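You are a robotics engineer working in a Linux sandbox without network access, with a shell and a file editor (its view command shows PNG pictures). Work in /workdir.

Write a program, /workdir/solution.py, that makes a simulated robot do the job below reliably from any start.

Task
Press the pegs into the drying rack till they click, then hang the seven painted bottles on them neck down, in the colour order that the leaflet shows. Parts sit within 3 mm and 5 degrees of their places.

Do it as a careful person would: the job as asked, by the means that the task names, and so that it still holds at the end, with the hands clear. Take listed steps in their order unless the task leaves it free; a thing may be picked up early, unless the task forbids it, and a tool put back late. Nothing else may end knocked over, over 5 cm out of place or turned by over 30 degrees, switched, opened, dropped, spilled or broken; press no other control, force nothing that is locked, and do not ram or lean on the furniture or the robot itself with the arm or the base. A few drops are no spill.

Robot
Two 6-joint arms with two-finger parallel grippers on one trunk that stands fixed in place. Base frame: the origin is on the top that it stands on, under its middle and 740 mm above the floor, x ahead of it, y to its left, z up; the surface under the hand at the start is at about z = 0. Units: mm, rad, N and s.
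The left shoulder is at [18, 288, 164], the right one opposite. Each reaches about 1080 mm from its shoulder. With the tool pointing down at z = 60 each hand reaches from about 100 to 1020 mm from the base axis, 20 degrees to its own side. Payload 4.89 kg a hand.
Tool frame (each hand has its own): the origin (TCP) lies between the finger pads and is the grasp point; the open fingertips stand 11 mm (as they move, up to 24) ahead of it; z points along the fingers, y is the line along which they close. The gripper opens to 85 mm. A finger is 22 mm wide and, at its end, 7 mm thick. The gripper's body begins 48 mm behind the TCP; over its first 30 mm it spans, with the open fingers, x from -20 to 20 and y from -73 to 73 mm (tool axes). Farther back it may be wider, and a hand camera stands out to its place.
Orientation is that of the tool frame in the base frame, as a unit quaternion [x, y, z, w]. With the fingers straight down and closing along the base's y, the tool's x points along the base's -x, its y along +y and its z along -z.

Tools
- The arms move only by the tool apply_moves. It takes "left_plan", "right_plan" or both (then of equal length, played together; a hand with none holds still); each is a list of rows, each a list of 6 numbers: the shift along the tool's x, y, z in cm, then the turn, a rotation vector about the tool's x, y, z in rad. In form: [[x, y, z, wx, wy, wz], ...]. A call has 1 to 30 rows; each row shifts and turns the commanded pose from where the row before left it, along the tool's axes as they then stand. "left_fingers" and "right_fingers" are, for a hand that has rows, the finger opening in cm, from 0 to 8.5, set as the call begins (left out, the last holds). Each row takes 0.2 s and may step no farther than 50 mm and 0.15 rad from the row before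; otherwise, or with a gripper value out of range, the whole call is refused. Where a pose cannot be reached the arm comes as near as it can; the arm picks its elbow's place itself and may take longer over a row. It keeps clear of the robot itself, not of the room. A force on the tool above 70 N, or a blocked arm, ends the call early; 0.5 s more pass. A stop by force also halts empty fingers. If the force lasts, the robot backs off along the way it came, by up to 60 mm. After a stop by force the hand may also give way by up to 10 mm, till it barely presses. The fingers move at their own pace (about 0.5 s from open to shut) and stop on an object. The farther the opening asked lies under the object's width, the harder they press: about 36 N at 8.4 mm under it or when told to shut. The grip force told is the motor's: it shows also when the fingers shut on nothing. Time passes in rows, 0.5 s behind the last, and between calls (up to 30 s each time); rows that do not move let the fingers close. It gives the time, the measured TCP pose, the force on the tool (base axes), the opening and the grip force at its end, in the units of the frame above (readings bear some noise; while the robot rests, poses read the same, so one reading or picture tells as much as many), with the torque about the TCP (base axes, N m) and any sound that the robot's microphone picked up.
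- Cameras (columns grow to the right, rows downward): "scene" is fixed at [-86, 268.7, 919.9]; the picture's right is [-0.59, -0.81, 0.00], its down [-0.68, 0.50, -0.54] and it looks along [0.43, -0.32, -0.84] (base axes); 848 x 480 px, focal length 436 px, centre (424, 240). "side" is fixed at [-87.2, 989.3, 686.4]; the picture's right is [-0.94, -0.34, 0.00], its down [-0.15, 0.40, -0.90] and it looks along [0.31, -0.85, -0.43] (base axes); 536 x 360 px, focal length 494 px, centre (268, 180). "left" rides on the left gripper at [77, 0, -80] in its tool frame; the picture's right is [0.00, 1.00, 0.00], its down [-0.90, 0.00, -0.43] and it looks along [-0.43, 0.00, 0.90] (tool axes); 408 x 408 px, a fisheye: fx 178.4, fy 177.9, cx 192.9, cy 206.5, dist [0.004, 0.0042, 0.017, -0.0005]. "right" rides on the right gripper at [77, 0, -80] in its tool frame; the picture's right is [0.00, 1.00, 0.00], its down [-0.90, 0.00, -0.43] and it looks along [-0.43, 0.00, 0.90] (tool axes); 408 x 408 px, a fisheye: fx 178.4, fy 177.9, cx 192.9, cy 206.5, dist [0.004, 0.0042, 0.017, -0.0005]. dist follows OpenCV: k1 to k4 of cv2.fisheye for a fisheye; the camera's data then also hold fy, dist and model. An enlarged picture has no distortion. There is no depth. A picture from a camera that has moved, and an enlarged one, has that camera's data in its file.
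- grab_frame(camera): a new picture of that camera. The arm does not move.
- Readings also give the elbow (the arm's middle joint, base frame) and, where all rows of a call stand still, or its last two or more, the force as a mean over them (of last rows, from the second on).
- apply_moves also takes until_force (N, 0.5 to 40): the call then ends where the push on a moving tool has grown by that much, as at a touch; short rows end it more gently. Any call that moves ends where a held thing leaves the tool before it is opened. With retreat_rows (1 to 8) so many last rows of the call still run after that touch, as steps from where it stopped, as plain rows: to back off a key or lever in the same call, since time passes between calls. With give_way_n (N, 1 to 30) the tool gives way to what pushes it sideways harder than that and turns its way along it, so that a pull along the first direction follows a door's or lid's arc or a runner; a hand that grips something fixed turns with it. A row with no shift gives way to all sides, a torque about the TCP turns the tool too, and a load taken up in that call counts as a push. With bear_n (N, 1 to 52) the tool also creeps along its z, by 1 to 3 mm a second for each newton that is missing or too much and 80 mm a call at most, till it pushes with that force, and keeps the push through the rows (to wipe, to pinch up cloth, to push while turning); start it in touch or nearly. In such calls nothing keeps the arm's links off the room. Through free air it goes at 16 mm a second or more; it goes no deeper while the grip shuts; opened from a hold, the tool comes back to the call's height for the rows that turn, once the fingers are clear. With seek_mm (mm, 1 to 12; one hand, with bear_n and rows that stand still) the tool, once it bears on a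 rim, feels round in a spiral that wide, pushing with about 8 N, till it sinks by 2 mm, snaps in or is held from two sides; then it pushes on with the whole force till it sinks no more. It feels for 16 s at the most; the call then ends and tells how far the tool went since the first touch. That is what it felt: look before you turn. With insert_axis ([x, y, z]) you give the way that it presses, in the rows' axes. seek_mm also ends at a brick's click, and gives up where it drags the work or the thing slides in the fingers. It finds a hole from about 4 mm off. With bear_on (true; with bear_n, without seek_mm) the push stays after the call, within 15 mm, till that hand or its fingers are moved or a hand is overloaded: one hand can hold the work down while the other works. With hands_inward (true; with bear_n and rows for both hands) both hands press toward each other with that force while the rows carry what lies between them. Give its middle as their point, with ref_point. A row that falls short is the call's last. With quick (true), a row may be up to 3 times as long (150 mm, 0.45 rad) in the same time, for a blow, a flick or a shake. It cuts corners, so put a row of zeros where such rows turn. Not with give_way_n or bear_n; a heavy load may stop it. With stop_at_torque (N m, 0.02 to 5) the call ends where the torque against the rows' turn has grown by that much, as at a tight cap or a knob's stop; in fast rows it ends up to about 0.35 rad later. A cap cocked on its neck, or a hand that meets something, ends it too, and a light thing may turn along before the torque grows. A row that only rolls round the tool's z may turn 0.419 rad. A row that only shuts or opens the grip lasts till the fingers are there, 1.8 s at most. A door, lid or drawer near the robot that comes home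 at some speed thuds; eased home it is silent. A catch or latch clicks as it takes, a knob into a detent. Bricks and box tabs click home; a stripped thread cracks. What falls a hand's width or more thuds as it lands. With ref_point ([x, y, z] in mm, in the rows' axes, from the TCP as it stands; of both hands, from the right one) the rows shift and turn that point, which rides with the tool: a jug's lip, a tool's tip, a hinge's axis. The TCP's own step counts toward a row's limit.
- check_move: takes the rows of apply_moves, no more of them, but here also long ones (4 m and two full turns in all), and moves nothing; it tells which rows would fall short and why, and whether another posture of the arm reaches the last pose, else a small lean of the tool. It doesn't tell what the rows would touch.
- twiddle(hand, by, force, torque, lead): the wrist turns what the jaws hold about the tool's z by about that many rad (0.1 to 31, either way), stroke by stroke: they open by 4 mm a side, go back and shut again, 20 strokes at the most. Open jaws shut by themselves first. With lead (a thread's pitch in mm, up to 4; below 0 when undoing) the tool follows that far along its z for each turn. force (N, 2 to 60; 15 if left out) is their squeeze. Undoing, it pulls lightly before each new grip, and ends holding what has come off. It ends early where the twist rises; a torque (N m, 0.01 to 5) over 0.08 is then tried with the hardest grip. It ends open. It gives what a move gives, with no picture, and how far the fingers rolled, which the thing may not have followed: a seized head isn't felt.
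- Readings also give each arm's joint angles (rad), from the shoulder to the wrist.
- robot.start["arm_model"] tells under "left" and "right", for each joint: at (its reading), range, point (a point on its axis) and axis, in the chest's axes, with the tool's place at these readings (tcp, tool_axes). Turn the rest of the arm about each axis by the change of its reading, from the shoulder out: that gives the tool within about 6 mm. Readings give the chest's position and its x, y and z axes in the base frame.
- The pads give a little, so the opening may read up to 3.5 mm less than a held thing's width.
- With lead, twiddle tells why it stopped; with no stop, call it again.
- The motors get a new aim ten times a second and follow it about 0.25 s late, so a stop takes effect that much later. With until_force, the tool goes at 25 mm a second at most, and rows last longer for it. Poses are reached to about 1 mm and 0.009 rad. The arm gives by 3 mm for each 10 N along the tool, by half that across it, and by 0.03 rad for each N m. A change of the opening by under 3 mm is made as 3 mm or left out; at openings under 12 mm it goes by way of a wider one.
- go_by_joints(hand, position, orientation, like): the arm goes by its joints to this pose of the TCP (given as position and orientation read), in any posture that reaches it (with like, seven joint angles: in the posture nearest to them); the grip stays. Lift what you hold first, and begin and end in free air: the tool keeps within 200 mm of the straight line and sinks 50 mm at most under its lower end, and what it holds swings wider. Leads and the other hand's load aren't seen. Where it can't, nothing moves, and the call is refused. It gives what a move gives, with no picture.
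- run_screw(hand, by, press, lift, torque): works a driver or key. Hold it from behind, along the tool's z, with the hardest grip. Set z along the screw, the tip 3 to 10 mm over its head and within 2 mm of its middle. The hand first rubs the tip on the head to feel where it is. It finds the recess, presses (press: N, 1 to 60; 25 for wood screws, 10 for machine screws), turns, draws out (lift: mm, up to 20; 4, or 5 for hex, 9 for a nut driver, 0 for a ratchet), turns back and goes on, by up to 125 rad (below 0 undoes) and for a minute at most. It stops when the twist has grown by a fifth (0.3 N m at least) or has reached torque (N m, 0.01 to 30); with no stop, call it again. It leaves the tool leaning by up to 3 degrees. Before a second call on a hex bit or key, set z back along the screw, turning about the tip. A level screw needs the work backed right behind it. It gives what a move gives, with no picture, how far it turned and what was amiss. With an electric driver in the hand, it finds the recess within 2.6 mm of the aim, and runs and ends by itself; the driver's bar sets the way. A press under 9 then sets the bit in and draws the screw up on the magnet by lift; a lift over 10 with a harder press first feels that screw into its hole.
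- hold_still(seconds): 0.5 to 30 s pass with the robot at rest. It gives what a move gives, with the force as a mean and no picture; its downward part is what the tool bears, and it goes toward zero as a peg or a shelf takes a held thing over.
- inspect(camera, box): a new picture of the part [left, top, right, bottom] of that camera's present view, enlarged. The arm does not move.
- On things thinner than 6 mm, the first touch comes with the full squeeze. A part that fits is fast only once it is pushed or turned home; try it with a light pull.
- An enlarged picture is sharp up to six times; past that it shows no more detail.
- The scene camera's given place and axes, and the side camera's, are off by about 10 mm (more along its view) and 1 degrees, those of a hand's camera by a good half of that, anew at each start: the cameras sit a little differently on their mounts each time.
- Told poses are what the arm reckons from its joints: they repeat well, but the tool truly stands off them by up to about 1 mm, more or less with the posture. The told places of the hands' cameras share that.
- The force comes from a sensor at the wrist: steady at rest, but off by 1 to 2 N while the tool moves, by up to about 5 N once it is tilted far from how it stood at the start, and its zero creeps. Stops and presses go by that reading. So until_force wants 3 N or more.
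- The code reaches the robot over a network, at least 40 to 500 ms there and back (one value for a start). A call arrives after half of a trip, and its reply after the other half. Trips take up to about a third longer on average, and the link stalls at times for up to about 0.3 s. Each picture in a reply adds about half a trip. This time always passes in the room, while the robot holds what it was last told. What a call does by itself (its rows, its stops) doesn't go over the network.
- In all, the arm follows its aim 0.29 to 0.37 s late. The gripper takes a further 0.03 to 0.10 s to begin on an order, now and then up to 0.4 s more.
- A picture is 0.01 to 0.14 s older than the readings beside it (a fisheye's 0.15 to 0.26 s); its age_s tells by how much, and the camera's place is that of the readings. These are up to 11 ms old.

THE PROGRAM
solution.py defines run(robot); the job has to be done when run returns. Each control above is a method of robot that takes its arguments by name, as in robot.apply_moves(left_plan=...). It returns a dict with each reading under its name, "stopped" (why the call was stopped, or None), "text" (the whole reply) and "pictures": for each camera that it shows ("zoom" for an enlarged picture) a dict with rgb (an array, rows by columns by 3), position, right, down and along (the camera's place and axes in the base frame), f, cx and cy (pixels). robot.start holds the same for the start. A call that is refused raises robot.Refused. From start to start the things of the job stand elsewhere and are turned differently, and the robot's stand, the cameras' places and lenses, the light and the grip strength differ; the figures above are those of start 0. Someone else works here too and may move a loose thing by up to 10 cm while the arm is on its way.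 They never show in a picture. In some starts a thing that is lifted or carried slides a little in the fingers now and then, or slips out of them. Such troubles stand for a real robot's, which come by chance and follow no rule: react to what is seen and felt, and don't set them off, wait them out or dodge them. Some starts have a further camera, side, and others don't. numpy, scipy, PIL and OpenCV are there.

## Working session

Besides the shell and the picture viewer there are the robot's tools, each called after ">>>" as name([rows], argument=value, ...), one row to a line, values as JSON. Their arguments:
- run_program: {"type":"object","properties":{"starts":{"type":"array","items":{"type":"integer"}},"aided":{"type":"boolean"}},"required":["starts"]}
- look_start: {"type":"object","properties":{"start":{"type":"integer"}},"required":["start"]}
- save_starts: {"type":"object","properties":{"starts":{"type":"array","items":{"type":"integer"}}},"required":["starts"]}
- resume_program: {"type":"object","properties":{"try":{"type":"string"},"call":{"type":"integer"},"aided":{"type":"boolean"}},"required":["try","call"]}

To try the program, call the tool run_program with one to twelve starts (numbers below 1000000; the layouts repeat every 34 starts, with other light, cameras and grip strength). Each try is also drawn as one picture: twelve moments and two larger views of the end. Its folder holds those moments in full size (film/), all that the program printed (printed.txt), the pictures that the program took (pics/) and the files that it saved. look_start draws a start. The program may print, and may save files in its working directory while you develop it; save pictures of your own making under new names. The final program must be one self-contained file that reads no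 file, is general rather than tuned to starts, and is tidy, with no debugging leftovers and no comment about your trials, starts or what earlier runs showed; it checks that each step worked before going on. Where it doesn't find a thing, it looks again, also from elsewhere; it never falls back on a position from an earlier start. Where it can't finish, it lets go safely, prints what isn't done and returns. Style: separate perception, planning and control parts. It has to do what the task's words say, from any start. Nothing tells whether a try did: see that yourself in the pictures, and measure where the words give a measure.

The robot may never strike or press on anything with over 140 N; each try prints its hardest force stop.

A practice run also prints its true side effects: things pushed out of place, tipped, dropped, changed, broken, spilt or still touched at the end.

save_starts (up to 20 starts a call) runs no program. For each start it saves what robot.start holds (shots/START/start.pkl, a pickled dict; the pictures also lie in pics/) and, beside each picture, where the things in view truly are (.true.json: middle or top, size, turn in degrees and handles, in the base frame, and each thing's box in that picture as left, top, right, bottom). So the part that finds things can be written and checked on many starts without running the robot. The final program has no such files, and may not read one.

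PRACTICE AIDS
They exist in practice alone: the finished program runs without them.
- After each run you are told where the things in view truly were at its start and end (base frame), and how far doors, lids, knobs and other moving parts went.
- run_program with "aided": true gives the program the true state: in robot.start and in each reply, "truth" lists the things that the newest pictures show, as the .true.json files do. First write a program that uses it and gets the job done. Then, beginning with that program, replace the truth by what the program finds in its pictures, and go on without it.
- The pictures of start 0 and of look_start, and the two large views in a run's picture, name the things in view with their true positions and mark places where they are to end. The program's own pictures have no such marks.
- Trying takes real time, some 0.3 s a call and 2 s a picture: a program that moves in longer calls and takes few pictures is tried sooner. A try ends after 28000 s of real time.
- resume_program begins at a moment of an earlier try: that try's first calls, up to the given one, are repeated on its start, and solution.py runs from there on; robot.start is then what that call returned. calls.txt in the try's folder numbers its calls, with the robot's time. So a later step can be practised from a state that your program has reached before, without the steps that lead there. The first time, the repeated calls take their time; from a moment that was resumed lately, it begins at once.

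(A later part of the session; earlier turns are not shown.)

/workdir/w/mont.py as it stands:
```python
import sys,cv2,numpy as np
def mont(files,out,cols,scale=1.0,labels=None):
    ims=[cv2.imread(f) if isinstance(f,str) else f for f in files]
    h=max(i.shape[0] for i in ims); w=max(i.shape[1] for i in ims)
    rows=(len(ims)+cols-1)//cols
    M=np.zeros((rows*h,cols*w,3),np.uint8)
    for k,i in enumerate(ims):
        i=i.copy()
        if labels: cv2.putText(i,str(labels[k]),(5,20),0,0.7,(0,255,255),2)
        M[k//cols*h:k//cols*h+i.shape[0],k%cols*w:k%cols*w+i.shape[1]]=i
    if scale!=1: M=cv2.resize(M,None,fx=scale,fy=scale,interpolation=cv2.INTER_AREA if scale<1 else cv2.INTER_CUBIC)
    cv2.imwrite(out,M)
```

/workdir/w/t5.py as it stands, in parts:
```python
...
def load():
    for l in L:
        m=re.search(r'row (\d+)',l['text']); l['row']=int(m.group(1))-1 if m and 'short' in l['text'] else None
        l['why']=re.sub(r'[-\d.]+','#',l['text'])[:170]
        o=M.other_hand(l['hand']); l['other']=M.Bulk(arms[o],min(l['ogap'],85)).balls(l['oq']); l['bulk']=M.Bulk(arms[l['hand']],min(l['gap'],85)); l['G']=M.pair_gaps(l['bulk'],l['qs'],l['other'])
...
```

>>> run_program(starts=[40,42,47,51,55,64,67,37,34,48,36,61], aided=true)

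```text
start 40: the program ran to its end; ended at 797 s after 534 calls; force stops 0; side effects: none; picture: runs/011_start40/film.png
truly, at the start (base frame, mm): mini bottle middle [263.0, -178.0, 59.0], turned -95.0 degrees; mini bottle middle [136.0, -105.0, 20.0], turned 88.0 degrees; mini bottle middle [371.0, 110.0, 20.0], turned 180.0 degrees; mini bottle middle [283.0, -113.0, 59.0], turned -50.0 degrees; cordial bottle middle [388.0, -349.0, 65.0], turned -41.0 degrees; cordial bottle middle [383.0, 12.0, 74.0], turned 144.0 degrees; cordial bottle middle [382.0, -219.0, 74.0], turned 25.0 degrees; short peg middle [460.0, 1.0, 80.0], turned -90.0 degrees; short peg middle [460.0, -83.0, 80.0], turned -90.0 degrees; short peg middle [460.0, -125.0, 80.0], turned -90.0 degrees; short peg middle [460.0, -251.0, 80.0], turned -90.0 degrees; long peg middle [460.0, -41.0, 95.0], turned -90.0 degrees; long peg middle [460.0, -167.0, 95.0], turned -90.0 degrees; long peg middle [460.0, -209.0, 95.0], turned -90.0 degrees; drying rack leaflet middle [625.0, 51.0, 133.0], turned -92.0 degrees; fingertip dauber middle [431.0, 375.0, 50.0], turned -90.0 degrees
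truly, at the end (base frame, mm): mini bottle middle [243.0, 251.0, 98.0], turned -71.0 degrees; mini bottle middle [243.0, 180.0, 98.0], turned 69.0 degrees; mini bottle middle [245.0, 110.0, 98.0], turned -164.0 degrees; mini bottle middle [244.0, 320.0, 98.0], turned -70.0 degrees; cordial bottle middle [317.0, 145.0, 113.0], turned -170.0 degrees; cordial bottle middle [318.0, 286.0, 113.0], turned 64.0 degrees; cordial bottle middle [316.0, 215.0, 113.0], turned 170.0 degrees; short peg middle [244.0, 320.0, 75.0], turned -61.0 degrees; short peg middle [244.0, 250.0, 75.0], turned -44.0 degrees; short peg middle [244.0, 180.0, 75.0], turned -44.0 degrees; short peg middle [244.0, 110.0, 75.0], turned -44.0 degrees; long peg middle [316.0, 285.0, 90.0], turned -61.0 degrees; long peg middle [316.0, 215.0, 90.0], turned -45.0 degrees; long peg middle [316.0, 145.0, 90.0], turned -44.0 degrees; fingertip dauber middle [431.0, 375.0, 50.0], turned -90.0 degrees; pink bottle middle [430.0, 600.0, 40.0], turned 0.0 degrees
 True
735 6 mini bottle [371. 110.  20.] left 90 [1. 0. 0.] 53 > right [0. 0. 1.]
  load left 760 off [-2.4 -0.5  0.4] tilt 152 152 gap 22.8 F [ 1.8  1.7 -0.4]
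  bottle short -1.3 True
DONE 7 7 787.1

start 42: the program ran to its end; ended at 1001 s after 551 calls; force stops 0; side effects: none; picture: runs/011_start42/film.png
truly, at the start (base frame, mm): mini bottle middle [211.0, -281.0, 59.0], turned -172.0 degrees; mini bottle middle [300.0, -259.0, 59.0], turned -115.0 degrees; mini bottle middle [145.0, -17.0, 19.0], turned 88.0 degrees; mini bottle middle [136.0, -72.0, 20.0], turned -91.0 degrees; cordial bottle middle [381.0, -354.0, 65.0], turned -47.0 degrees; cordial bottle middle [327.0, -30.0, 74.0], turned 58.0 degrees; cordial bottle middle [406.0, -173.0, 74.0], turned 95.0 degrees; short peg middle [460.0, 1.0, 80.0], turned -90.0 degrees; short peg middle [460.0, -83.0, 80.0], turned -90.0 degrees; short peg middle [460.0, -125.0, 80.0], turned -90.0 degrees; short peg middle [460.0, -251.0, 80.0], turned -90.0 degrees; long peg middle [460.0, -41.0, 95.0], turned -90.0 degrees; long peg middle [460.0, -167.0, 95.0], turned -90.0 degrees; long peg middle [460.0, -209.0, 95.0], turned -90.0 degrees; drying rack leaflet middle [624.0, 128.0, 133.0], turned -93.0 degrees; fingertip dauber middle [431.0, 375.0, 50.0], turned -90.0 degrees
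truly, at the end (base frame, mm): mini bottle middle [246.0, 251.0, 98.0], turned 7.0 degrees; mini bottle middle [244.0, 320.0, 98.0], turned 7.0 degrees; mini bottle middle [244.0, 110.0, 98.0], turned -180.0 degrees; mini bottle middle [243.0, 180.0, 98.0], turned 165.0 degrees; cordial bottle middle [316.0, 145.0, 113.0], turned -178.0 degrees; cordial bottle middle [317.0, 285.0, 113.0], turned 166.0 degrees; cordial bottle middle [316.0, 215.0, 113.0], turned 41.0 degrees; short peg middle [244.0, 320.0, 75.0], turned -60.0 degrees; short peg middle [244.0, 250.0, 75.0], turned -46.0 degrees; short peg middle [244.0, 180.0, 75.0], turned -44.0 degrees; short peg middle [244.0, 110.0, 75.0], turned -45.0 degrees; long peg middle [316.0, 285.0, 90.0], turned -60.0 degrees; long peg middle [316.0, 215.0, 90.0], turned -43.0 degrees; long peg middle [316.0, 145.0, 90.0], turned -46.0 degrees; drying rack middle [280.0, 215.0, 14.0], turned -90.0 degrees
-0.5 -2.7] tilt 116 116 gap 38.3 F [-4.8 -1.7 -1.5]
  bottle short 0.6 True
895 6 mini bottle [145. -17.  19.] left 46 [-1.   0.   0.2] 70 > right [0.5 0.  0.9]
  bottle short 0.6 True
DONE 7 7 986.7

start 47: the program ran to its end; ended at 822 s after 574 calls; force stops 0; side effects: none; picture: runs/011_start47/film.png
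truly, at the start (base frame, mm): mini bottle middle [140.0, -206.0, 20.0], turned 87.0 degrees; mini bottle middle [274.0, -299.0, 20.0], turned 179.0 degrees; mini bottle middle [415.0, 2.0, 59.0], turned -106.0 degrees; mini bottle middle [138.0, -153.0, 20.0], turned -92.0 degrees; cordial bottle middle [539.0, -180.0, 65.0], turned 77.0 degrees; cordial bottle middle [318.0, 20.0, 74.0], turned 149.0 degrees; cordial bottle middle [411.0, -77.0, 74.0], turned -19.0 degrees; short peg middle [460.0, 51.0, 80.0], turned -90.0 degrees; short peg middle [460.0, -33.0, 80.0], turned -90.0 degrees; short peg middle [460.0, -75.0, 80.0], turned -90.0 degrees; short peg middle [460.0, -201.0, 80.0], turned -90.0 degrees; long peg middle [460.0, 9.0, 95.0], turned -90.0 degrees; long peg middle [460.0, -117.0, 95.0], turned -90.0 degrees; long peg middle [460.0, -159.0, 95.0], turned -90.0 degrees; drying rack leaflet middle [629.0, 216.0, 133.0], turned -91.0 degrees; fingertip dauber middle [431.0, 425.0, 50.0], turned -90.0 degrees
truly, at the end (base frame, mm): mini bottle middle [244.0, 160.0, 98.0], turned -24.0 degrees; mini bottle middle [244.0, 300.0, 98.0], turned -125.0 degrees; mini bottle middle [245.0, 370.0, 98.0], turned -15.0 degrees; mini bottle middle [246.0, 230.0, 98.0], turned -74.0 degrees; cordial bottle middle [316.0, 196.0, 113.0], turned 102.0 degrees; cordial bottle middle [317.0, 336.0, 113.0], turned 76.0 degrees; cordial bottle middle [317.0, 266.0, 113.0], turned -131.0 degrees; short peg middle [244.0, 370.0, 75.0], turned -60.0 degrees; short peg middle [244.0, 300.0, 75.0], turned -59.0 degrees; short peg middle [244.0, 230.0, 75.0], turned -60.0 degrees; short peg middle [244.0, 160.0, 75.0], turned -46.0 degrees; long peg middle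 [316.0, 335.0, 90.0], turned -46.0 degrees; long peg middle [316.0, 195.0, 90.0], turned -60.0 degrees; long peg middle [316.0, 265.0, 90.0], turned -41.0 degrees; fingertip dauber middle [431.0, 425.0, 50.0], turned -90.0 degrees; drying rack leaflet middle [629.0, 216.0, 133.0], turned -91.0 degrees
0.1 -0.8] tilt 174 180 gap 38.9 F [ 0.2 -1.   0.7]
  bottle short -0.3 True
752 6 mini bottle [ 140. -206.   20.] left 46 [-0.9  0.  -0.3] 70 > right [0. 0. 1.]
  bottle short 1.3 True
DONE 7 7 815.0

start 51: the program ran to its end; ended at 861 s after 559 calls; force stops 0; side effects: none; picture: runs/011_start51/film.png
truly, at the start (base frame, mm): mini bottle middle [320.0, -118.0, 59.0], turned -29.0 degrees; mini bottle middle [269.0, -227.0, 59.0], turned -99.0 degrees; mini bottle middle [139.0, -14.0, 20.0], turned -91.0 degrees; mini bottle middle [401.0, -55.0, 59.0], turned -112.0 degrees; cordial bottle middle [391.0, -231.0, 74.0], turned -69.0 degrees; cordial bottle middle [315.0, -40.0, 74.0], turned 57.0 degrees; cordial bottle middle [353.0, -349.0, 65.0], turned -82.0 degrees; short peg middle [460.0, 1.0, 80.0], turned -90.0 degrees; short peg middle [460.0, -83.0, 80.0], turned -90.0 degrees; short peg middle [460.0, -125.0, 80.0], turned -90.0 degrees; short peg middle [460.0, -251.0, 80.0], turned -90.0 degrees; long peg middle [460.0, -41.0, 95.0], turned -90.0 degrees; long peg middle [460.0, -167.0, 95.0], turned -90.0 degrees; long peg middle [460.0, -209.0, 95.0], turned -90.0 degrees; drying rack leaflet middle [609.0, 132.0, 133.0], turned -88.0 degrees; fingertip dauber middle [431.0, 375.0, 50.0], turned -90.0 degrees
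truly, at the end (base frame, mm): mini bottle middle [243.0, 249.0, 98.0], turned -91.0 degrees; mini bottle middle [244.0, 179.0, 98.0], turned -67.0 degrees; mini bottle middle [244.0, 110.0, 98.0], turned 66.0 degrees; mini bottle middle [244.0, 320.0, 98.0], turned 22.0 degrees; cordial bottle middle [317.0, 215.0, 113.0], turned -80.0 degrees; cordial bottle middle [317.0, 285.0, 113.0], turned 152.0 degrees; cordial bottle middle [316.0, 145.0, 113.0], turned -143.0 degrees; short peg middle [244.0, 320.0, 75.0], turned -60.0 degrees; short peg middle [244.0, 250.0, 75.0], turned -45.0 degrees; short peg middle [244.0, 180.0, 75.0], turned -45.0 degrees; short peg middle [244.0, 110.0, 75.0], turned -44.0 degrees; long peg middle [316.0, 285.0, 90.0], turned -60.0 degrees; long peg middle [316.0, 215.0, 90.0], turned -45.0 degrees; long peg middle [316.0, 145.0, 90.0], turned -45.0 degrees; drying rack middle [280.0, 215.0, 14.0], turned -90.0 degrees; drying rack leaflet middle [609.0, 132.0, 133.0], turned -88.0 degrees
   59.] left 91 [ 0.  0. -1.] 53 > right [0. 0. 1.]
  bottle short 1.9 True
762 6 mini bottle [139. -14.  20.] left 46 [-1.   0.   0.2] 70 > right [0.5 0.  0.9]
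  bottle short 1.8 True
DONE 7 7 848.3

start 55: the program ran to its end; ended at 757 s after 517 calls; force stops 0; side effects: none; picture: runs/011_start55/film.png
truly, at the start (base frame, mm): mini bottle middle [226.0, -600.0, 59.0], turned 87.0 degrees; mini bottle middle [147.0, -675.0, 20.0], turned 92.0 degrees; mini bottle middle [304.0, -580.0, 59.0], turned -89.0 degrees; mini bottle middle [224.0, -459.0, 59.0], turned -172.0 degrees; cordial bottle middle [430.0, -782.0, 24.0], turned 177.0 degrees; cordial bottle middle [365.0, -473.0, 74.0], turned -79.0 degrees; cordial bottle middle [489.0, -785.0, 24.0], turned 4.0 degrees; short peg middle [460.0, -399.0, 80.0], turned -90.0 degrees; short peg middle [460.0, -483.0, 80.0], turned -90.0 degrees; short peg middle [460.0, -525.0, 80.0], turned -90.0 degrees; short peg middle [460.0, -651.0, 80.0], turned -90.0 degrees; long peg middle [460.0, -441.0, 95.0], turned -90.0 degrees; long peg middle [460.0, -567.0, 95.0], turned -90.0 degrees; long peg middle [460.0, -609.0, 95.0], turned -90.0 degrees; fingertip dauber middle [432.0, -25.0, 50.0], turned -90.0 degrees; pink bottle middle [430.0, 200.0, 40.0], turned 0.0 degrees
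truly, at the end (base frame, mm): mini bottle middle [245.0, -150.0, 98.0], turned 123.0 degrees; mini bottle middle [147.0, -675.0, 20.0], turned 92.0 degrees; mini bottle middle [245.0, -80.0, 98.0], turned 180.0 degrees; mini bottle middle [238.0, -389.0, 29.0], turned 172.0 degrees; cordial bottle middle [316.0, -185.0, 113.0], turned -106.0 degrees; cordial bottle middle [317.0, -116.0, 113.0], turned -176.0 degrees; cordial bottle middle [316.0, -256.0, 113.0], turned -60.0 degrees; short peg middle [244.0, -80.0, 75.0], turned -30.0 degrees; short peg middle [244.0, -150.0, 75.0], turned -31.0 degrees; short peg middle [244.0, -220.0, 75.0], turned -46.0 degrees; short peg middle [244.0, -290.0, 75.0], turned -45.0 degrees; long peg middle [316.0, -115.0, 90.0], turned -30.0 degrees; long peg middle [316.0, -185.0, 90.0], turned -32.0 degrees; long peg middle [316.0, -255.0, 90.0], turned -45.0 degrees; bottle board middle [350.0, -525.0, 22.0], turned -90.0 degrees; fingertip dauber middle [432.0, -25.0, 50.0], turned -90.0 degrees
0, -255.0, 90.0], 0), ('pink bottle', [430.0, 200.0, 40.0], 90), ('fingertip dauber', [432.0, -25.0, 50.0], 2), ('bottle saddle', [430.0, 435.0, 27.0], 0), ('bottle board', [350.0, -525.0, 22.0], 0)]

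start 64: the program ran to its end; ended at 830 s after 578 calls; force stops 0; side effects: dry bottle2 is still touched; picture: runs/011_start64/film.png
truly, at the start (base frame, mm): mini bottle middle [200.0, -416.0, 59.0], turned -90.0 degrees; mini bottle middle [237.0, -525.0, 59.0], turned -161.0 degrees; mini bottle middle [170.0, -267.0, 59.0], turned -89.0 degrees; mini bottle middle [200.0, -334.0, 59.0], turned -90.0 degrees; cordial bottle middle [358.0, -498.0, 74.0], turned -42.0 degrees; cordial bottle middle [273.0, -244.0, 74.0], turned 51.0 degrees; cordial bottle middle [485.0, -467.0, 65.0], turned 38.0 degrees; short peg middle [410.0, -249.0, 80.0], turned -90.0 degrees; short peg middle [410.0, -333.0, 80.0], turned -90.0 degrees; short peg middle [410.0, -375.0, 80.0], turned -90.0 degrees; short peg middle [410.0, -501.0, 80.0], turned -90.0 degrees; long peg middle [410.0, -291.0, 95.0], turned -90.0 degrees; long peg middle [410.0, -417.0, 95.0], turned -90.0 degrees; long peg middle [410.0, -459.0, 95.0], turned -90.0 degrees; drying rack leaflet middle [580.0, -147.0, 133.0], turned -91.0 degrees; fingertip dauber middle [381.0, 125.0, 50.0], turned -90.0 degrees
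truly, at the end (base frame, mm): mini bottle middle [195.0, 1.0, 98.0], turned -120.0 degrees; mini bottle middle [194.0, -70.0, 98.0], turned 15.0 degrees; mini bottle middle [301.0, -240.0, 330.0], turned -134.0 degrees; mini bottle middle [195.0, 70.0, 98.0], turned -135.0 degrees; cordial bottle middle [269.0, -104.0, 113.0], turned 73.0 degrees; cordial bottle middle [267.0, 35.0, 113.0], turned 102.0 degrees; cordial bottle middle [267.0, -36.0, 113.0], turned -22.0 degrees; short peg middle [194.0, 70.0, 75.0], turned -31.0 degrees; short peg middle [194.0, 0.0, 75.0], turned -30.0 degrees; short peg middle [194.0, -70.0, 75.0], turned -30.0 degrees; short peg middle [194.0, -140.0, 75.0], turned -165.0 degrees; long peg middle [266.0, 35.0, 90.0], turned -45.0 degrees; long peg middle [266.0, -35.0, 90.0], turned -29.0 degrees; long peg middle [266.0, -105.0, 90.0], turned 105.0 degrees; bottle board middle [300.0, -375.0, 22.0], turned -90.0 degrees; drying rack leaflet middle [580.0, -147.0, 133.0], turned -91.0 degrees
^^^^^^
  File "solution.py", line 1140, in close_on
    raise Moved(f"the {hand} hand missed the {part}: {stopped}")
<run_path>.Moved: the right hand missed the mini bottle: the fingers shut to 32 mm

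start 67: the program ran to its end; ended at 874 s after 548 calls; force stops 0; side effects: none; picture: runs/011_start67/film.png
truly, at the start (base frame, mm): mini bottle middle [361.0, -318.0, 59.0], turned 3.0 degrees; mini bottle middle [152.0, -609.0, 20.0], turned -3.0 degrees; mini bottle middle [208.0, -457.0, 59.0], turned 158.0 degrees; mini bottle middle [363.0, -248.0, 59.0], turned -83.0 degrees; cordial bottle middle [305.0, -607.0, 65.0], turned 41.0 degrees; cordial bottle middle [191.0, -365.0, 74.0], turned 75.0 degrees; cordial bottle middle [304.0, -444.0, 74.0], turned 82.0 degrees; short peg middle [410.0, -249.0, 80.0], turned -90.0 degrees; short peg middle [410.0, -333.0, 80.0], turned -90.0 degrees; short peg middle [410.0, -375.0, 80.0], turned -90.0 degrees; short peg middle [410.0, -501.0, 80.0], turned -90.0 degrees; long peg middle [410.0, -291.0, 95.0], turned -90.0 degrees; long peg middle [410.0, -417.0, 95.0], turned -90.0 degrees; long peg middle [410.0, -459.0, 95.0], turned -90.0 degrees; drying rack leaflet middle [574.0, -120.0, 133.0], turned -87.0 degrees; bottle board middle [300.0, -375.0, 22.0], turned -90.0 degrees
truly, at the end (base frame, mm): mini bottle middle [194.0, 1.0, 98.0], turned 146.0 degrees; mini bottle middle [193.0, -141.0, 98.0], turned 34.0 degrees; mini bottle middle [193.0, -71.0, 98.0], turned 86.0 degrees; mini bottle middle [193.0, 70.0, 98.0], turned -112.0 degrees; cordial bottle middle [265.0, -105.0, 113.0], turned 32.0 degrees; cordial bottle middle [266.0, -35.0, 113.0], turned -166.0 degrees; cordial bottle middle [266.0, 34.0, 113.0], turned -97.0 degrees; short peg middle [194.0, 70.0, 75.0], turned -29.0 degrees; short peg middle [194.0, 0.0, 75.0], turned -28.0 degrees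; short peg middle [194.0, -70.0, 75.0], turned -28.0 degrees; short peg middle [194.0, -140.0, 75.0], turned -16.0 degrees; long peg middle [266.0, 35.0, 90.0], turned -44.0 degrees; long peg middle [266.0, -35.0, 90.0], turned -28.0 degrees; long peg middle [266.0, -105.0, 90.0], turned -30.0 degrees; bottle board middle [300.0, -375.0, 22.0], turned -90.0 degrees; drying rack leaflet middle [574.0, -120.0, 133.0], turned -87.0 degrees
5 0.8 2.2] tilt 133 133 gap 23.5 F [-0.7  7.4 -3.3]
  bottle short 0.0 True
781 6 mini bottle [ 152. -609.   20.] right 46 [-0.9  0.  -0.3] 70 > left [0. 0. 1.]
  bottle short 0.5 True
DONE 7 7 849.5

start 37: the program ran to its end; ended at 805 s after 543 calls; force stops 0; side effects: none; picture: runs/011_start37/film.png
truly, at the start (base frame, mm): mini bottle middle [212.0, 156.0, 59.0], turned -122.0 degrees; mini bottle middle [234.0, -75.0, 59.0], turned -159.0 degrees; mini bottle middle [214.0, 91.0, 59.0], turned 173.0 degrees; mini bottle middle [382.0, 224.0, 59.0], turned 85.0 degrees; cordial bottle middle [328.0, 74.0, 74.0], turned -179.0 degrees; cordial bottle middle [283.0, 189.0, 74.0], turned -85.0 degrees; cordial bottle middle [350.0, -136.0, 65.0], turned 115.0 degrees; short peg middle [460.0, 201.0, 80.0], turned -90.0 degrees; short peg middle [460.0, 117.0, 80.0], turned -90.0 degrees; short peg middle [460.0, 75.0, 80.0], turned -90.0 degrees; short peg middle [460.0, -51.0, 80.0], turned -90.0 degrees; long peg middle [460.0, 159.0, 95.0], turned -90.0 degrees; long peg middle [460.0, 33.0, 95.0], turned -90.0 degrees; long peg middle [460.0, -9.0, 95.0], turned -90.0 degrees; drying rack leaflet middle [612.0, 344.0, 133.0], turned -89.0 degrees; fingertip dauber middle [432.0, 575.0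, 50.0], turned -90.0 degrees
truly, at the end (base frame, mm): mini bottle middle [243.0, 310.0, 98.0], turned 46.0 degrees; mini bottle middle [245.0, 450.0, 98.0], turned 170.0 degrees; mini bottle middle [247.0, 519.0, 98.0], turned -123.0 degrees; mini bottle middle [245.0, 380.0, 98.0], turned 93.0 degrees; cordial bottle middle [316.0, 344.0, 113.0], turned 55.0 degrees; cordial bottle middle [316.0, 484.0, 113.0], turned 130.0 degrees; cordial bottle middle [316.0, 414.0, 113.0], turned 125.0 degrees; short peg middle [244.0, 520.0, 75.0], turned -150.0 degrees; short peg middle [244.0, 450.0, 75.0], turned -177.0 degrees; short peg middle [244.0, 380.0, 75.0], turned 60.0 degrees; short peg middle [244.0, 310.0, 75.0], turned -65.0 degrees; long peg middle [316.0, 415.0, 90.0], turned -45.0 degrees; long peg middle [316.0, 345.0, 90.0], turned -44.0 degrees; long peg middle [316.0, 485.0, 90.0], turned -15.0 degrees; drying rack leaflet middle [612.0, 344.0, 133.0], turned -89.0 degrees; drying rack middle [280.0, 415.0, 14.0], turned -90.0 degrees
  59.] left 91 [ 0.  0. -1.] 53 > right [-0.3  0.   1. ]
  bottle short 0.2 True
732 6 mini bottle [212. 156.  59.] left 91 [ 0.  0. -1.] 53 > right [0. 0. 1.]
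  bottle short -0.6 True
DONE 7 7 796.4

start 34: the program ran to its end; ended at 996 s after 554 calls; force stops 0; side effects: none; picture: runs/011_start34/film.png
truly, at the start (base frame, mm): mini bottle middle [267.0, -40.0, 59.0], turned 2.0 degrees; mini bottle middle [228.0, -249.0, 59.0], turned -19.0 degrees; mini bottle middle [179.0, 8.0, 59.0], turned -117.0 degrees; mini bottle middle [225.0, -116.0, 59.0], turned 178.0 degrees; cordial bottle middle [484.0, -380.0, 24.0], turned -180.0 degrees; cordial bottle middle [351.0, 5.0, 74.0], turned 22.0 degrees; cordial bottle middle [354.0, -167.0, 74.0], turned -78.0 degrees; short peg middle [410.0, 1.0, 80.0], turned -90.0 degrees; short peg middle [410.0, -83.0, 80.0], turned -90.0 degrees; short peg middle [410.0, -125.0, 80.0], turned -90.0 degrees; short peg middle [410.0, -251.0, 80.0], turned -90.0 degrees; long peg middle [410.0, -41.0, 95.0], turned -90.0 degrees; long peg middle [410.0, -167.0, 95.0], turned -90.0 degrees; long peg middle [410.0, -209.0, 95.0], turned -90.0 degrees; drying rack leaflet middle [568.0, 133.0, 133.0], turned -89.0 degrees; fingertip dauber middle [381.0, 375.0, 50.0], turned -90.0 degrees
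truly, at the end (base frame, mm): mini bottle middle [195.0, 180.0, 98.0], turned -123.0 degrees; mini bottle middle [195.0, 110.0, 98.0], turned 155.0 degrees; mini bottle middle [195.0, 321.0, 98.0], turned 11.0 degrees; mini bottle middle [194.0, 249.0, 98.0], turned 46.0 degrees; cordial bottle middle [266.0, 145.0, 113.0], turned -169.0 degrees; cordial bottle middle [267.0, 285.0, 113.0], turned -158.0 degrees; cordial bottle middle [266.0, 215.0, 113.0], turned -86.0 degrees; short peg middle [194.0, 320.0, 75.0], turned -60.0 degrees; short peg middle [194.0, 250.0, 75.0], turned 105.0 degrees; short peg middle [194.0, 180.0, 75.0], turned -45.0 degrees; short peg middle [194.0, 110.0, 75.0], turned -31.0 degrees; long peg middle [266.0, 285.0, 90.0], turned -60.0 degrees; long peg middle [266.0, 215.0, 90.0], turned -42.0 degrees; long peg middle [266.0, 145.0, 90.0], turned -45.0 degrees; drying rack leaflet middle [568.0, 133.0, 133.0], turned -89.0 degrees; drying rack middle [230.0, 215.0, 14.0], turned -90.0 degrees
06 6 mini bottle [ 228. -249.   59.] left 91 [ 0.  0. -1.] 53 > right [0. 0. 1.]
  load right 966 off [ 1.2  0.2 -1.9] tilt 180 180 gap 39.9 F [-0.7  0.   0.7]
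  bottle short -0.8 True
DONE 7 7 978.7

start 48: the program ran to its end; ended at 902 s after 578 calls; force stops 0; side effects: none; picture: runs/011_start48/film.png
truly, at the start (base frame, mm): mini bottle middle [316.0, -636.0, 59.0], turned 125.0 degrees; mini bottle middle [226.0, -628.0, 59.0], turned 2.0 degrees; mini bottle middle [239.0, -407.0, 59.0], turned -135.0 degrees; mini bottle middle [389.0, -453.0, 59.0], turned -102.0 degrees; cordial bottle middle [360.0, -750.0, 65.0], turned 149.0 degrees; cordial bottle middle [314.0, -397.0, 74.0], turned -90.0 degrees; cordial bottle middle [391.0, -638.0, 74.0], turned -74.0 degrees; short peg middle [460.0, -399.0, 80.0], turned -90.0 degrees; short peg middle [460.0, -483.0, 80.0], turned -90.0 degrees; short peg middle [460.0, -525.0, 80.0], turned -90.0 degrees; short peg middle [460.0, -651.0, 80.0], turned -90.0 degrees; long peg middle [460.0, -441.0, 95.0], turned -90.0 degrees; long peg middle [460.0, -567.0, 95.0], turned -90.0 degrees; long peg middle [460.0, -609.0, 95.0], turned -90.0 degrees; fingertip dauber middle [432.0, -25.0, 50.0], turned -90.0 degrees; bottle board middle [350.0, -525.0, 22.0], turned -90.0 degrees
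truly, at the end (base frame, mm): mini bottle middle [244.0, -150.0, 98.0], turned -49.0 degrees; mini bottle middle [244.0, -220.0, 98.0], turned -95.0 degrees; mini bottle middle [300.0, -441.0, 29.0], turned -124.0 degrees; mini bottle middle [245.0, -80.0, 98.0], turned -138.0 degrees; cordial bottle middle [317.0, -185.0, 113.0], turned -89.0 degrees; cordial bottle middle [315.0, -254.0, 113.0], turned 165.0 degrees; cordial bottle middle [316.0, -114.0, 113.0], turned 149.0 degrees; short peg middle [244.0, -80.0, 75.0], turned -31.0 degrees; short peg middle [244.0, -150.0, 75.0], turned -31.0 degrees; short peg middle [244.0, -220.0, 75.0], turned -51.0 degrees; short peg middle [244.0, -290.0, 75.0], turned -45.0 degrees; long peg middle [316.0, -115.0, 90.0], turned -29.0 degrees; long peg middle [316.0, -185.0, 90.0], turned -31.0 degrees; long peg middle [315.0, -254.0, 90.0], turned -45.0 degrees; drying rack middle [280.0, -185.0, 14.0], turned -90.0 degrees; fingertip dauber middle [432.0, -25.0, 50.0], turned -90.0 degrees
 [0. 0. 1.]
MOVED mini bottle [ 304. -435.   29.] -> [array([ 244., -150.,   98.]), array([ 244., -220.,   98.]), array([ 300., -441.,   29.]), array([245., -80.,  98.])]
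TROUBLE moved
DONE 7 6 885.1

start 36: the program ran to its end; ended at 758 s after 536 calls; force stops 0; side effects: none; picture: runs/011_start36/film.png
truly, at the start (base frame, mm): mini bottle middle [142.0, -41.0, 19.0], turned -91.0 degrees; mini bottle middle [135.0, -103.0, 20.0], turned 92.0 degrees; mini bottle middle [212.0, 90.0, 59.0], turned 87.0 degrees; mini bottle middle [262.0, -73.0, 59.0], turned 177.0 degrees; cordial bottle middle [400.0, -56.0, 74.0], turned 92.0 degrees; cordial bottle middle [362.0, 104.0, 74.0], turned -29.0 degrees; cordial bottle middle [391.0, -258.0, 65.0], turned -23.0 degrees; short peg middle [460.0, 101.0, 80.0], turned -90.0 degrees; short peg middle [460.0, 17.0, 80.0], turned -90.0 degrees; short peg middle [460.0, -25.0, 80.0], turned -90.0 degrees; short peg middle [460.0, -151.0, 80.0], turned -90.0 degrees; long peg middle [460.0, 59.0, 95.0], turned -90.0 degrees; long peg middle [460.0, -67.0, 95.0], turned -90.0 degrees; long peg middle [460.0, -109.0, 95.0], turned -90.0 degrees; drying rack leaflet middle [629.0, 236.0, 133.0], turned -89.0 degrees; fingertip dauber middle [432.0, 475.0, 50.0], turned -90.0 degrees
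truly, at the end (base frame, mm): mini bottle middle [244.0, 210.0, 98.0], turned -135.0 degrees; mini bottle middle [245.0, 280.0, 98.0], turned 166.0 degrees; mini bottle middle [244.0, 351.0, 98.0], turned 167.0 degrees; mini bottle middle [246.0, 420.0, 98.0], turned -165.0 degrees; cordial bottle middle [316.0, 316.0, 113.0], turned 129.0 degrees; cordial bottle middle [316.0, 385.0, 113.0], turned -76.0 degrees; cordial bottle middle [317.0, 246.0, 113.0], turned -137.0 degrees; short peg middle [244.0, 420.0, 75.0], turned -157.0 degrees; short peg middle [244.0, 280.0, 75.0], turned -60.0 degrees; short peg middle [244.0, 210.0, 75.0], turned -58.0 degrees; short peg middle [244.0, 350.0, 75.0], turned -48.0 degrees; long peg middle [316.0, 315.0, 90.0], turned -60.0 degrees; long peg middle [316.0, 385.0, 90.0], turned -30.0 degrees; long peg middle [316.0, 245.0, 90.0], turned -59.0 degrees; fingertip dauber middle [432.0, 475.0, 50.0], turned -90.0 degrees; drying rack leaflet middle [629.0, 236.0, 133.0], turned -89.0 degrees
 -0.8]
  load left 718 off [ 0.5 -0.2  2. ] tilt 120 123 gap 38.2 F [ 0.3  0.3 -0.1]
  load right 735 off [0.1 0.7 2.1] tilt 180 180 gap 38.6 F [-0.1  0.3 -0.2]
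  bottle short 2.7 True
DONE 7 7 747.2

start 61: the program ran to its end; ended at 779 s after 543 calls; force stops 0; side effects: none; picture: runs/011_start61/film.png
truly, at the start (base frame, mm): mini bottle middle [227.0, -125.0, 59.0], turned 85.0 degrees; mini bottle middle [301.0, -113.0, 59.0], turned -43.0 degrees; mini bottle middle [248.0, -203.0, 59.0], turned 165.0 degrees; mini bottle middle [281.0, -42.0, 59.0], turned -38.0 degrees; cordial bottle middle [371.0, -302.0, 65.0], turned 95.0 degrees; cordial bottle middle [374.0, 34.0, 74.0], turned -50.0 degrees; cordial bottle middle [524.0, -91.0, 65.0], turned 180.0 degrees; short peg middle [460.0, 51.0, 80.0], turned -90.0 degrees; short peg middle [460.0, -33.0, 80.0], turned -90.0 degrees; short peg middle [460.0, -75.0, 80.0], turned -90.0 degrees; short peg middle [460.0, -201.0, 80.0], turned -90.0 degrees; long peg middle [460.0, 9.0, 95.0], turned -90.0 degrees; long peg middle [460.0, -117.0, 95.0], turned -90.0 degrees; long peg middle [460.0, -159.0, 95.0], turned -90.0 degrees; drying rack leaflet middle [613.0, 218.0, 133.0], turned -92.0 degrees; fingertip dauber middle [432.0, 425.0, 50.0], turned -90.0 degrees
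truly, at the end (base frame, mm): mini bottle middle [244.0, 301.0, 98.0], turned 141.0 degrees; mini bottle middle [245.0, 231.0, 98.0], turned -77.0 degrees; mini bottle middle [243.0, 161.0, 98.0], turned 61.0 degrees; mini bottle middle [244.0, 370.0, 98.0], turned -112.0 degrees; cordial bottle middle [316.0, 195.0, 113.0], turned 84.0 degrees; cordial bottle middle [315.0, 335.0, 113.0], turned -100.0 degrees; cordial bottle middle [316.0, 264.0, 113.0], turned 15.0 degrees; short peg middle [244.0, 370.0, 75.0], turned 90.0 degrees; short peg middle [244.0, 300.0, 75.0], turned -59.0 degrees; short peg middle [244.0, 230.0, 75.0], turned -60.0 degrees; short peg middle [244.0, 160.0, 75.0], turned -45.0 degrees; long peg middle [316.0, 335.0, 90.0], turned -46.0 degrees; long peg middle [316.0, 195.0, 90.0], turned -59.0 degrees; long peg middle [316.0, 265.0, 90.0], turned -46.0 degrees; drying rack leaflet middle [613.0, 218.0, 133.0], turned -92.0 degrees; drying rack middle [280.0, 265.0, 14.0], turned -90.0 degrees
13.   59.] left 91 [ 0.  0. -1.] 53 > right [0. 0. 1.]
  bottle short 2.6 True
704 6 mini bottle [ 248. -203.   59.] left 91 [ 0.  0. -1.] 53 > right [0. 0. 1.]
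  bottle short 0.9 True
DONE 7 7 769.2
```

```bash
cd /workdir/runs; for s in 40 42 47 51 55 64 67 37 34 48 36 61; do echo "== $s"; grep -v "peg short\|press True\|^[0-9]* [0-9] .*peg\|^  File\|^    \|surveyed" 011_start$s/out.txt | grep -v "^[0-9]* [0-9] .*bottle\|bottle short" | cut -c1-210 | head -24; done; tail -32 011_start55/out.txt | cut -c1-900
```

```text
== 40
  load left 402 off [ 2.3 -0.2  0.8] tilt 180 180 gap 47.2 F [ 0.2 -0.4 -0.8]
  load left 760 off [-2.4 -0.5  0.4] tilt 152 152 gap 22.8 F [ 1.8  1.7 -0.4]
DONE 7 7 787.1
== 42
SLIP
  load left 851 off [-5.5 -0.5 -2.7] tilt 116 116 gap 38.3 F [-4.8 -1.7 -1.5]
DONE 7 7 986.7
== 47
TROUBLE there is no free way for the left arm
TROUBLE there is no free way for the left arm
  load left 708 off [ 1.3 -0.7  3. ] tilt 84 90 gap 23.2 F [-0.3 -1.4 -0.4]
  load left 716 off [ 1.  -0.4  2.6] tilt 133 136 gap 23.2 F [-0.4  0.1 -2.1]
  load right 739 off [ 2.6  0.1 -0.9] tilt 175 180 gap 38.9 F [ 0.6 -1.2  0.2]
  load right 741 off [ 3.4  0.1 -0.8] tilt 174 180 gap 38.9 F [ 0.2 -1.   0.7]
DONE 7 7 815.0
== 51
  load right 498 off [-1.2  0.   2.3] tilt 180 180 gap 47.2 F [ 0.  -0.7 -1. ]
  load right 682 off [-0.7 -0.5  2.4] tilt 180 180 gap 40.0 F [-0.1  0.2 -0.1]
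DONE 7 7 848.3
== 55
  load right 530 off [-2.2 -0.1  0.5] tilt 91 90 gap 46.4 F [-0.9 -0.1  0.2]
  load right 543 off [-2.2 -0.1  0.6] tilt 167 165 gap 46.4 F [-1.3 -2.3 -0.7]
  load left 563 off [ 0.9 -0.7  2.7] tilt 179 180 gap 47.2 F [-0.8 -0.1 -0.3]
  load left 566 off [ 0.8 -0.4  3.2] tilt 179 180 gap 47.2 F [ 0.2 -0.2 -0.3]
DROPPED the mini bottle has left the right hand 724.4 t_elbow: [-111.9, -177.9, 468.1]
right joints allow a turn about the tool's z of: [0.175, -5.76]
chest position: [-0.0, -0.2, 164.1]
chest axes: [[1.0, 0.0, 0.0], [0.0, 1.0, 0.0], [0.0, 0.0, 1.0]]
stopped in row 7 (right hand): the held thing left the tool; the commanded pose is now the measured one
[('mini bottle', [245.0, -150.0, 98.0], 180), ('mini bottle', [147.0, -675.0, 20.0], 90), ('mini bottle', [245.0, -80.0, 98.0], 180), ('mini bottle', [238.0, -389.0, 29.0], 90), ('cordial bottle', [316.0, -185.
== 64
TROUBLE there is no free way for the left arm
TROUBLE there is no free way for the left arm
TROUBLE there is no free way for the left arm
MOVED mini bottle [ 170. -267.   59.] -> [array([195.,   1.,  98.]), array([ 237., -525.,   59.]), array([ 236., -243.,   29.]), array([195.,  70.,  98.])]
TROUBLE moved
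SLIP
  load right 705 off [-1.2 -0.4  4.7] tilt 2 0 gap 22.6 F [ 0.1 -0.4 -0.9]
TROUBLE the right hand missed the mini bottle: the fingers shut to 32 mm
TROUBLE the right hand missed the mini bottle: the fingers shut to 32 mm
TROUBLE the right hand missed the mini bottle: the fingers shut to 32 mm
Traceback (most recent call last):
<run_path>.Moved: the right hand missed the mini bottle: the fingers shut to 32 mm
== 67
TROUBLE there is no free way for the left arm
  load right 751 off [0.5 0.8 2.2] tilt 133 133 gap 23.5 F [-0.7  7.4 -3.3]
DONE 7 7 849.5
== 37
  load left 167 off [-0.5 -0.8  2. ] tilt 0 0 gap 10.1 F [ 0.4  0.4 -0.1]
  load left 582 off [ 2.1  0.8 -0.1] tilt 180 180 gap 39.8 F [-0.2 -0.4 -1.4]
  load left 584 off [ 3.3  0.6 -0.3] tilt 180 180 gap 39.4 F [-0.8  0.4 -0.4]
DONE 7 7 796.4
== 34
TROUBLE there is no free way for the right arm
  load right 966 off [ 1.2  0.2 -1.9] tilt 180 180 gap 39.9 F [-0.7  0.   0.7]
DONE 7 7 978.7
== 48
SLIP
  load right 539 off [-4.5 -0.3 -0.8] tilt 129 128 gap 22.9 F [ 1.9 -0.4 -1.8]
MOVED mini bottle [ 239. -407.   59.] -> [array([ 244., -150.,   98.]), array([ 243., -220.,   98.]), array([ 296., -446.,   29.]), array([245., -81.,  98.])]
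TROUBLE moved
TROUBLE there is no free way for the left arm
TROUBLE the left hand missed the mini bottle: the fingers shut to 39 mm
TROUBLE the left hand missed the mini bottle: the fingers shut to 40 mm
MOVED mini bottle [ 296. -446.   29.] -> [array([ 244., -150.,   98.]), array([ 244., -220.,   98.]), array([ 300., -440.,   29.]), array([245., -81.,  98.])]
TROUBLE moved
TROUBLE the left hand missed the mini bottle: the fingers shut to 40 mm
TROUBLE the left hand missed the mini bottle: the fingers shut to 40 mm
MOVED mini bottle [ 300. -440.   29.] -> [array([ 244., -150.,   98.]), array([ 244., -220.,   98.]), array([ 304., -435.,   29.]), array([245., -81.,  98.])]
TROUBLE moved
TROUBLE the left hand missed the mini bottle: the fingers shut to 40 mm
TROUBLE the left hand missed the mini bottle: the fingers shut to 40 mm
MOVED mini bottle [ 304. -435.   29.] -> [array([ 244., -150.,   98.]), array([ 244., -220.,   98.]), array([ 300., -441.,   29.]), array([245., -80.,  98.])]
TROUBLE moved
DONE 7 6 885.1
== 36
  load right 539 off [-2.2 -0.2  0.6] tilt 62 64 gap 22.6 F [-1.3  0.5  0.6]
  load left 711 off [0.2 0.3 1.5] tilt 87 90 gap 38.2 F [-0.3  0.6 -0.8]
  load left 718 off [ 0.5 -0.2  2. ] tilt 120 123 gap 38.2 F [ 0.3  0.3 -0.1]
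  load right 735 off [0.1 0.7 2.1] tilt 180 180 gap 38.6 F [-0.1  0.3 -0.2]
DONE 7 7 747.2
== 61
TROUBLE there is no free way for the right arm
DONE 7 7 769.2
  press True -1.3 [-6.500e-01 -1.000e-02  3.601e+01]
252 4 short peg [ 460. -483.   80.] right 113 [ 0.  0. -1.] 28 > right [ 0.  0. -1.]
  peg short 4.7
  press True -1.2 [ 3.000e-02 -1.000e-01  3.598e+01]
295 5 short peg [ 460. -525.   80.] right 113 [ 0.  0. -1.] 28 > right [ 0.  0. -1.]
  peg short 21.0
  peg short 6.0
  press True -1.3 [-0.17  0.04 35.78]
350 6 short peg [ 460. -651.   80.] right 113 [ 0.  0. -1.] 28 > right [ 0.  0. -1.]
  peg short 4.5
  press True -1.3 [-0.7   0.54 36.35]
392 0 cordial bottle [ 365. -473.   74.] right 121 [ 0.  0. -1.] 53 > left [0. 0. 1.]
  bottle short 2.1 True
452 1 cordial bottle [ 430. -782.   24.] right 120 [-0.9  0.  -0.3] 53 > left [0. 0. 1.]
  bottle short 1.0 True
513 2 cordial bottle [ 489. -785.   24.] right 60 [-0.9  0.  -0.3] 78 > left [0. 0. 1.]
  load right 530 off [-2.2 -0.1  0.5] tilt 91 90 gap 46.4 F [-0.9 -0.1  0.2]
  load right 543 off [-2.2 -0.1  0.6] tilt 167 165 gap 46.4 F [-1.3 -2.3 -0.7]
  load left 563 off [ 0.9 -0.7  2.7] tilt 179 180 gap 47.2 F [-0.8 -0.1 -0.3]
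  load left 566 off [ 0.8 -0.4  3.2] tilt 179 180 gap 47.2 F [ 0.2 -0.2 -0.3]
  bottle short 3.2 True
578 3 mini bottle [ 304. -580.   59.] right 91 [ 0.  0. -1.] 53 > left [0. 0. 1.]
  bottle short 1.7 True
640 4 mini bottle [ 226. -600.   59.] right 91 [ 0.3  0.  -1. ] 53 > left [0. 0. 1.]
  bottle short 0.7 True
706 5 mini bottle [ 224. -459.   59.] right 91 [-0.3  0.  -1. ] 53 > left [0. 0. 1.]
DROPPED the mini bottle has left the right hand 724.4 t_elbow: [-111.9, -177.9, 468.1]
right joints allow a turn about the tool's z of: [0.175, -5.76]
chest position: [-0.0, -0.2, 164.1]
chest axes: [[1.0, 0.0, 0.0], [0.0, 1.0, 0.0], [0.0, 0.0, 1.0]]
stopped in row 7 (right hand): the held thing left the tool; the commanded pose is now the measured one
[('mini bottle', [245.0, -150.0, 98.0], 180), ('mini bottle', [147.0, -675.0, 20.0], 90), ('mini bottle', [245.0, -80.0, 98.0], 180), ('mini bottle', [238.0, -389.0, 29.0], 90), ('cordial bottle', [316.0, -185.0, 113.0], 180), ('cordial bottle', [317.0, -116.0, 113.0], 180), ('cordial bottle', [316.0, -256.0, 113.0], 180), ('short peg', [244.0, -80.0, 75.0], 0), ('short peg', [244.0, -150.0, 75.0], 0), ('short peg', [244.0, -220.0, 75.0], 0), ('short peg', [244.0, -290.0, 75.0], 0), ('long peg', [316.0, -115.0, 90.0], 0), ('long peg', [316.0, -185.0, 90.0], 0), ('long peg', [316.0, -255.0, 90.0], 0), ('pink bottle', [430.0, 200.0, 40.0], 90), ('fingertip dauber', [432.0, -25.0, 50.0], 2), ('bottle saddle', [430.0, 435.0, 27.0], 0), ('bottle board', [350.0, -525.0, 22.0], 0)]
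```

```bash
cd /workdir/w; cat > t4.py <<'E'
import pickle,sys,numpy as np
for s,c in ((48,(239,-407)),(64,(170,-267)),(55,(224,-459))):
    d=pickle.load(open(f'/workdir/runs/011_start{s}/log.pkl','rb')); last=None
    for l in d['log']:
        if isinstance(l.get('truth'),list):
            n=[(t['centre'],t['tilt']) for t in l['truth'] if t['name']=='mini bottle' and np.hypot(t['centre'][0]-c[0],t['centre'][1]-c[1])<85]
            if n!=last: print(s,round(l['time']),n)
            last=n
    print(''.join(x for x in open(f'/workdir/runs/011_start{s}/out.txt') if x[0].isdigit() and 'bottle' in x)[:900])
E
python3 t4.py; ls ../runs/011_start48/film ../runs/011_start55/film ../runs/011_start64/film; python3 - <<'E'
import sys; sys.path.insert(0,'/workdir/w')
import mont,glob
mont.mont(sorted(glob.glob('/workdir/runs/011_start48/film/*'))[6:12]+sorted(glob.glob('/workdir/runs/011_start64/film/*'))[6:12],'/workdir/w/a.png',3,0.7)
E
```

```text
48 86 [([239.0, -407.0, 59.0], 0)]
48 445 [([243.0, -410.0, 61.0], 6)]
48 511 [([296.0, -446.0, 29.0], 90)]
48 811 [([298.0, -443.0, 29.0], 90)]
48 825 [([300.0, -440.0, 29.0], 90)]
48 842 [([302.0, -438.0, 29.0], 90)]
48 855 [([304.0, -435.0, 29.0], 90)]
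48 872 [([302.0, -438.0, 29.0], 90)]
48 885 [([300.0, -441.0, 29.0], 90)]
379 0 cordial bottle [ 391. -638.   74.] right 121 [ 0.  0. -1.] 53 > left [0. 0. 1.]
438 1 cordial bottle [ 360. -750.   65.] right 121 [ 0.  0. -1.] 53 > left [0. 0. 1.]
507 2 cordial bottle [ 314. -397.   74.] right 121 [ 0.  0. -1.] 53 > left [0. 0. 1.]
575 3 mini bottle [ 389. -453.   59.] right 91 [ 0.  0. -1.] 53 > left [0. 0. 1.]
638 4 mini bottle [ 316. -636.   59.] right 91 [ 0.  0. -1.] 53 > left [0. 0. 1.]
696 5 mini bottle [ 226. -628.   59.] right 91 [-0.3  0.  -1. ] 53 > left [0. 0. 1.]
764 6 mini bottle [ 239. -407.   59.] right 91 [ 0.3  0.  -1. ] 53 > left [0. 0. 1.]
772 6 mini bottle [ 296. -446.   29.] left 90 [ 0.9  0.  -0.3] 53 > right [0. 0. 1.]
780 6 mini bottle [ 296. -446.   29.] left 90 [-0.9  0.  -0.3] 53 > right [0. 0. 1.]
805 6 mini bottle [ 296. -446.   29.] left 90 [-0.9  0.  -0.3] 53 > right [0. 0. 1.]
823 6 mini bottle [ 296. -446.   29.] left 90 [-0.9  
64 75 [([170.0, -267.0, 59.0], 0), ([200.0, -334.0, 59.0], 0)]
64 113 [([179.0, -269.0, 61.0], 10), ([200.0, -334.0, 59.0], 0)]
64 152 [([170.0, -269.0, 59.0], 0), ([200.0, -334.0, 59.0], 0)]
64 195 [([210.0, -256.0, 57.0], 45), ([200.0, -334.0, 59.0], 0)]
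64 309 [([209.0, -256.0, 57.0], 45), ([200.0, -334.0, 59.0], 0)]
64 410 [([236.0, -243.0, 29.0], 90), ([200.0, -334.0, 59.0], 0)]
64 615 [([236.0, -243.0, 29.0], 90)]
345 0 cordial bottle [ 273. -244.   74.] left 121 [ 0.  0. -1.] 53 > right [0. 0. 1.]
405 1 cordial bottle [ 485. -467.   65.] right 121 [-0.3  0.  -1. ] 53 > left [0. 0. 1.]
464 2 cordial bottle [ 358. -498.   74.] right 121 [ 0.5  0.  -0.9] 53 > left [0. 0. 1.]
518 3 mini bottle [ 170. -267.   59.] left 91 [ 0.  0. -1.] 53 > right [0. 0. 1.]
526 3 mini bottle [ 170. -267.   59.] left 91 [ 0.  0. -1.] 53 > right [0. 0. 1.]
531 3 mini bottle [ 200. -334.   59.] left 91 [ 0.  0. -1.] 53 > right [0. 0. 1.]
595 4 mini bottle [ 170. -267.   59.] left 91 [ 0.  0. -1.] 53 > right [0. 0. 1.]
601 4 mini bottle [ 200. -416.   59.] left 91 [ 0.3  0.  -1. ] 53 > right [0. 0. 1.]
668 5 mini bottle [ 170. -267.   59.] left 91 [ 0.3  0.  -1. ] 53 > right [0. 0. 1.]
681 5 mini bottle [ 237. -525.   59.] right 91 [ 0.3  0.  -1. ] 53 > left [0. 0. 1.]
747 6 mini bottle [ 236. -243.   29.] left 46 [ 0.8  
55 87 [([224.0, -459.0, 59.0], 0)]
55 755 [([238.0, -389.0, 29.0], 90)]
392 0 cordial bottle [ 365. -473.   74.] right 121 [ 0.  0. -1.] 53 > left [0. 0. 1.]
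452 1 cordial bottle [ 430. -782.   24.] right 120 [-0.9  0.  -0.3] 53 > left [0. 0. 1.]
513 2 cordial bottle [ 489. -785.   24.] right 60 [-0.9  0.  -0.3] 78 > left [0. 0. 1.]
578 3 mini bottle [ 304. -580.   59.] right 91 [ 0.  0. -1.] 53 > left [0. 0. 1.]
640 4 mini bottle [ 226. -600.   59.] right 91 [ 0.3  0.  -1. ] 53 > left [0. 0. 1.]
706 5 mini bottle [ 224. -459.   59.] right 91 [-0.3  0.  -1. ] 53 > left [0. 0. 1.]

../runs/011_start48/film:
00_0s.png
01_31s.png
02_75s.png
03_113s.png
04_162s.png
05_228s.png
06_286s.png
07_399s.png
08_551s.png
09_685s.png
10_801s.png
11_902s.png

../runs/011_start55/film:
00_0s.png
01_31s.png
02_55s.png
03_93s.png
04_138s.png
05_172s.png
06_243s.png
07_306s.png
08_427s.png
09_606s.png
10_676s.png
11_757s.png

../runs/011_start64/film:
00_0s.png
01_37s.png
02_66s.png
03_103s.png
04_147s.png
05_209s.png
06_261s.png
07_365s.png
08_505s.png
09_665s.png
10_738s.png
11_830s.png
```

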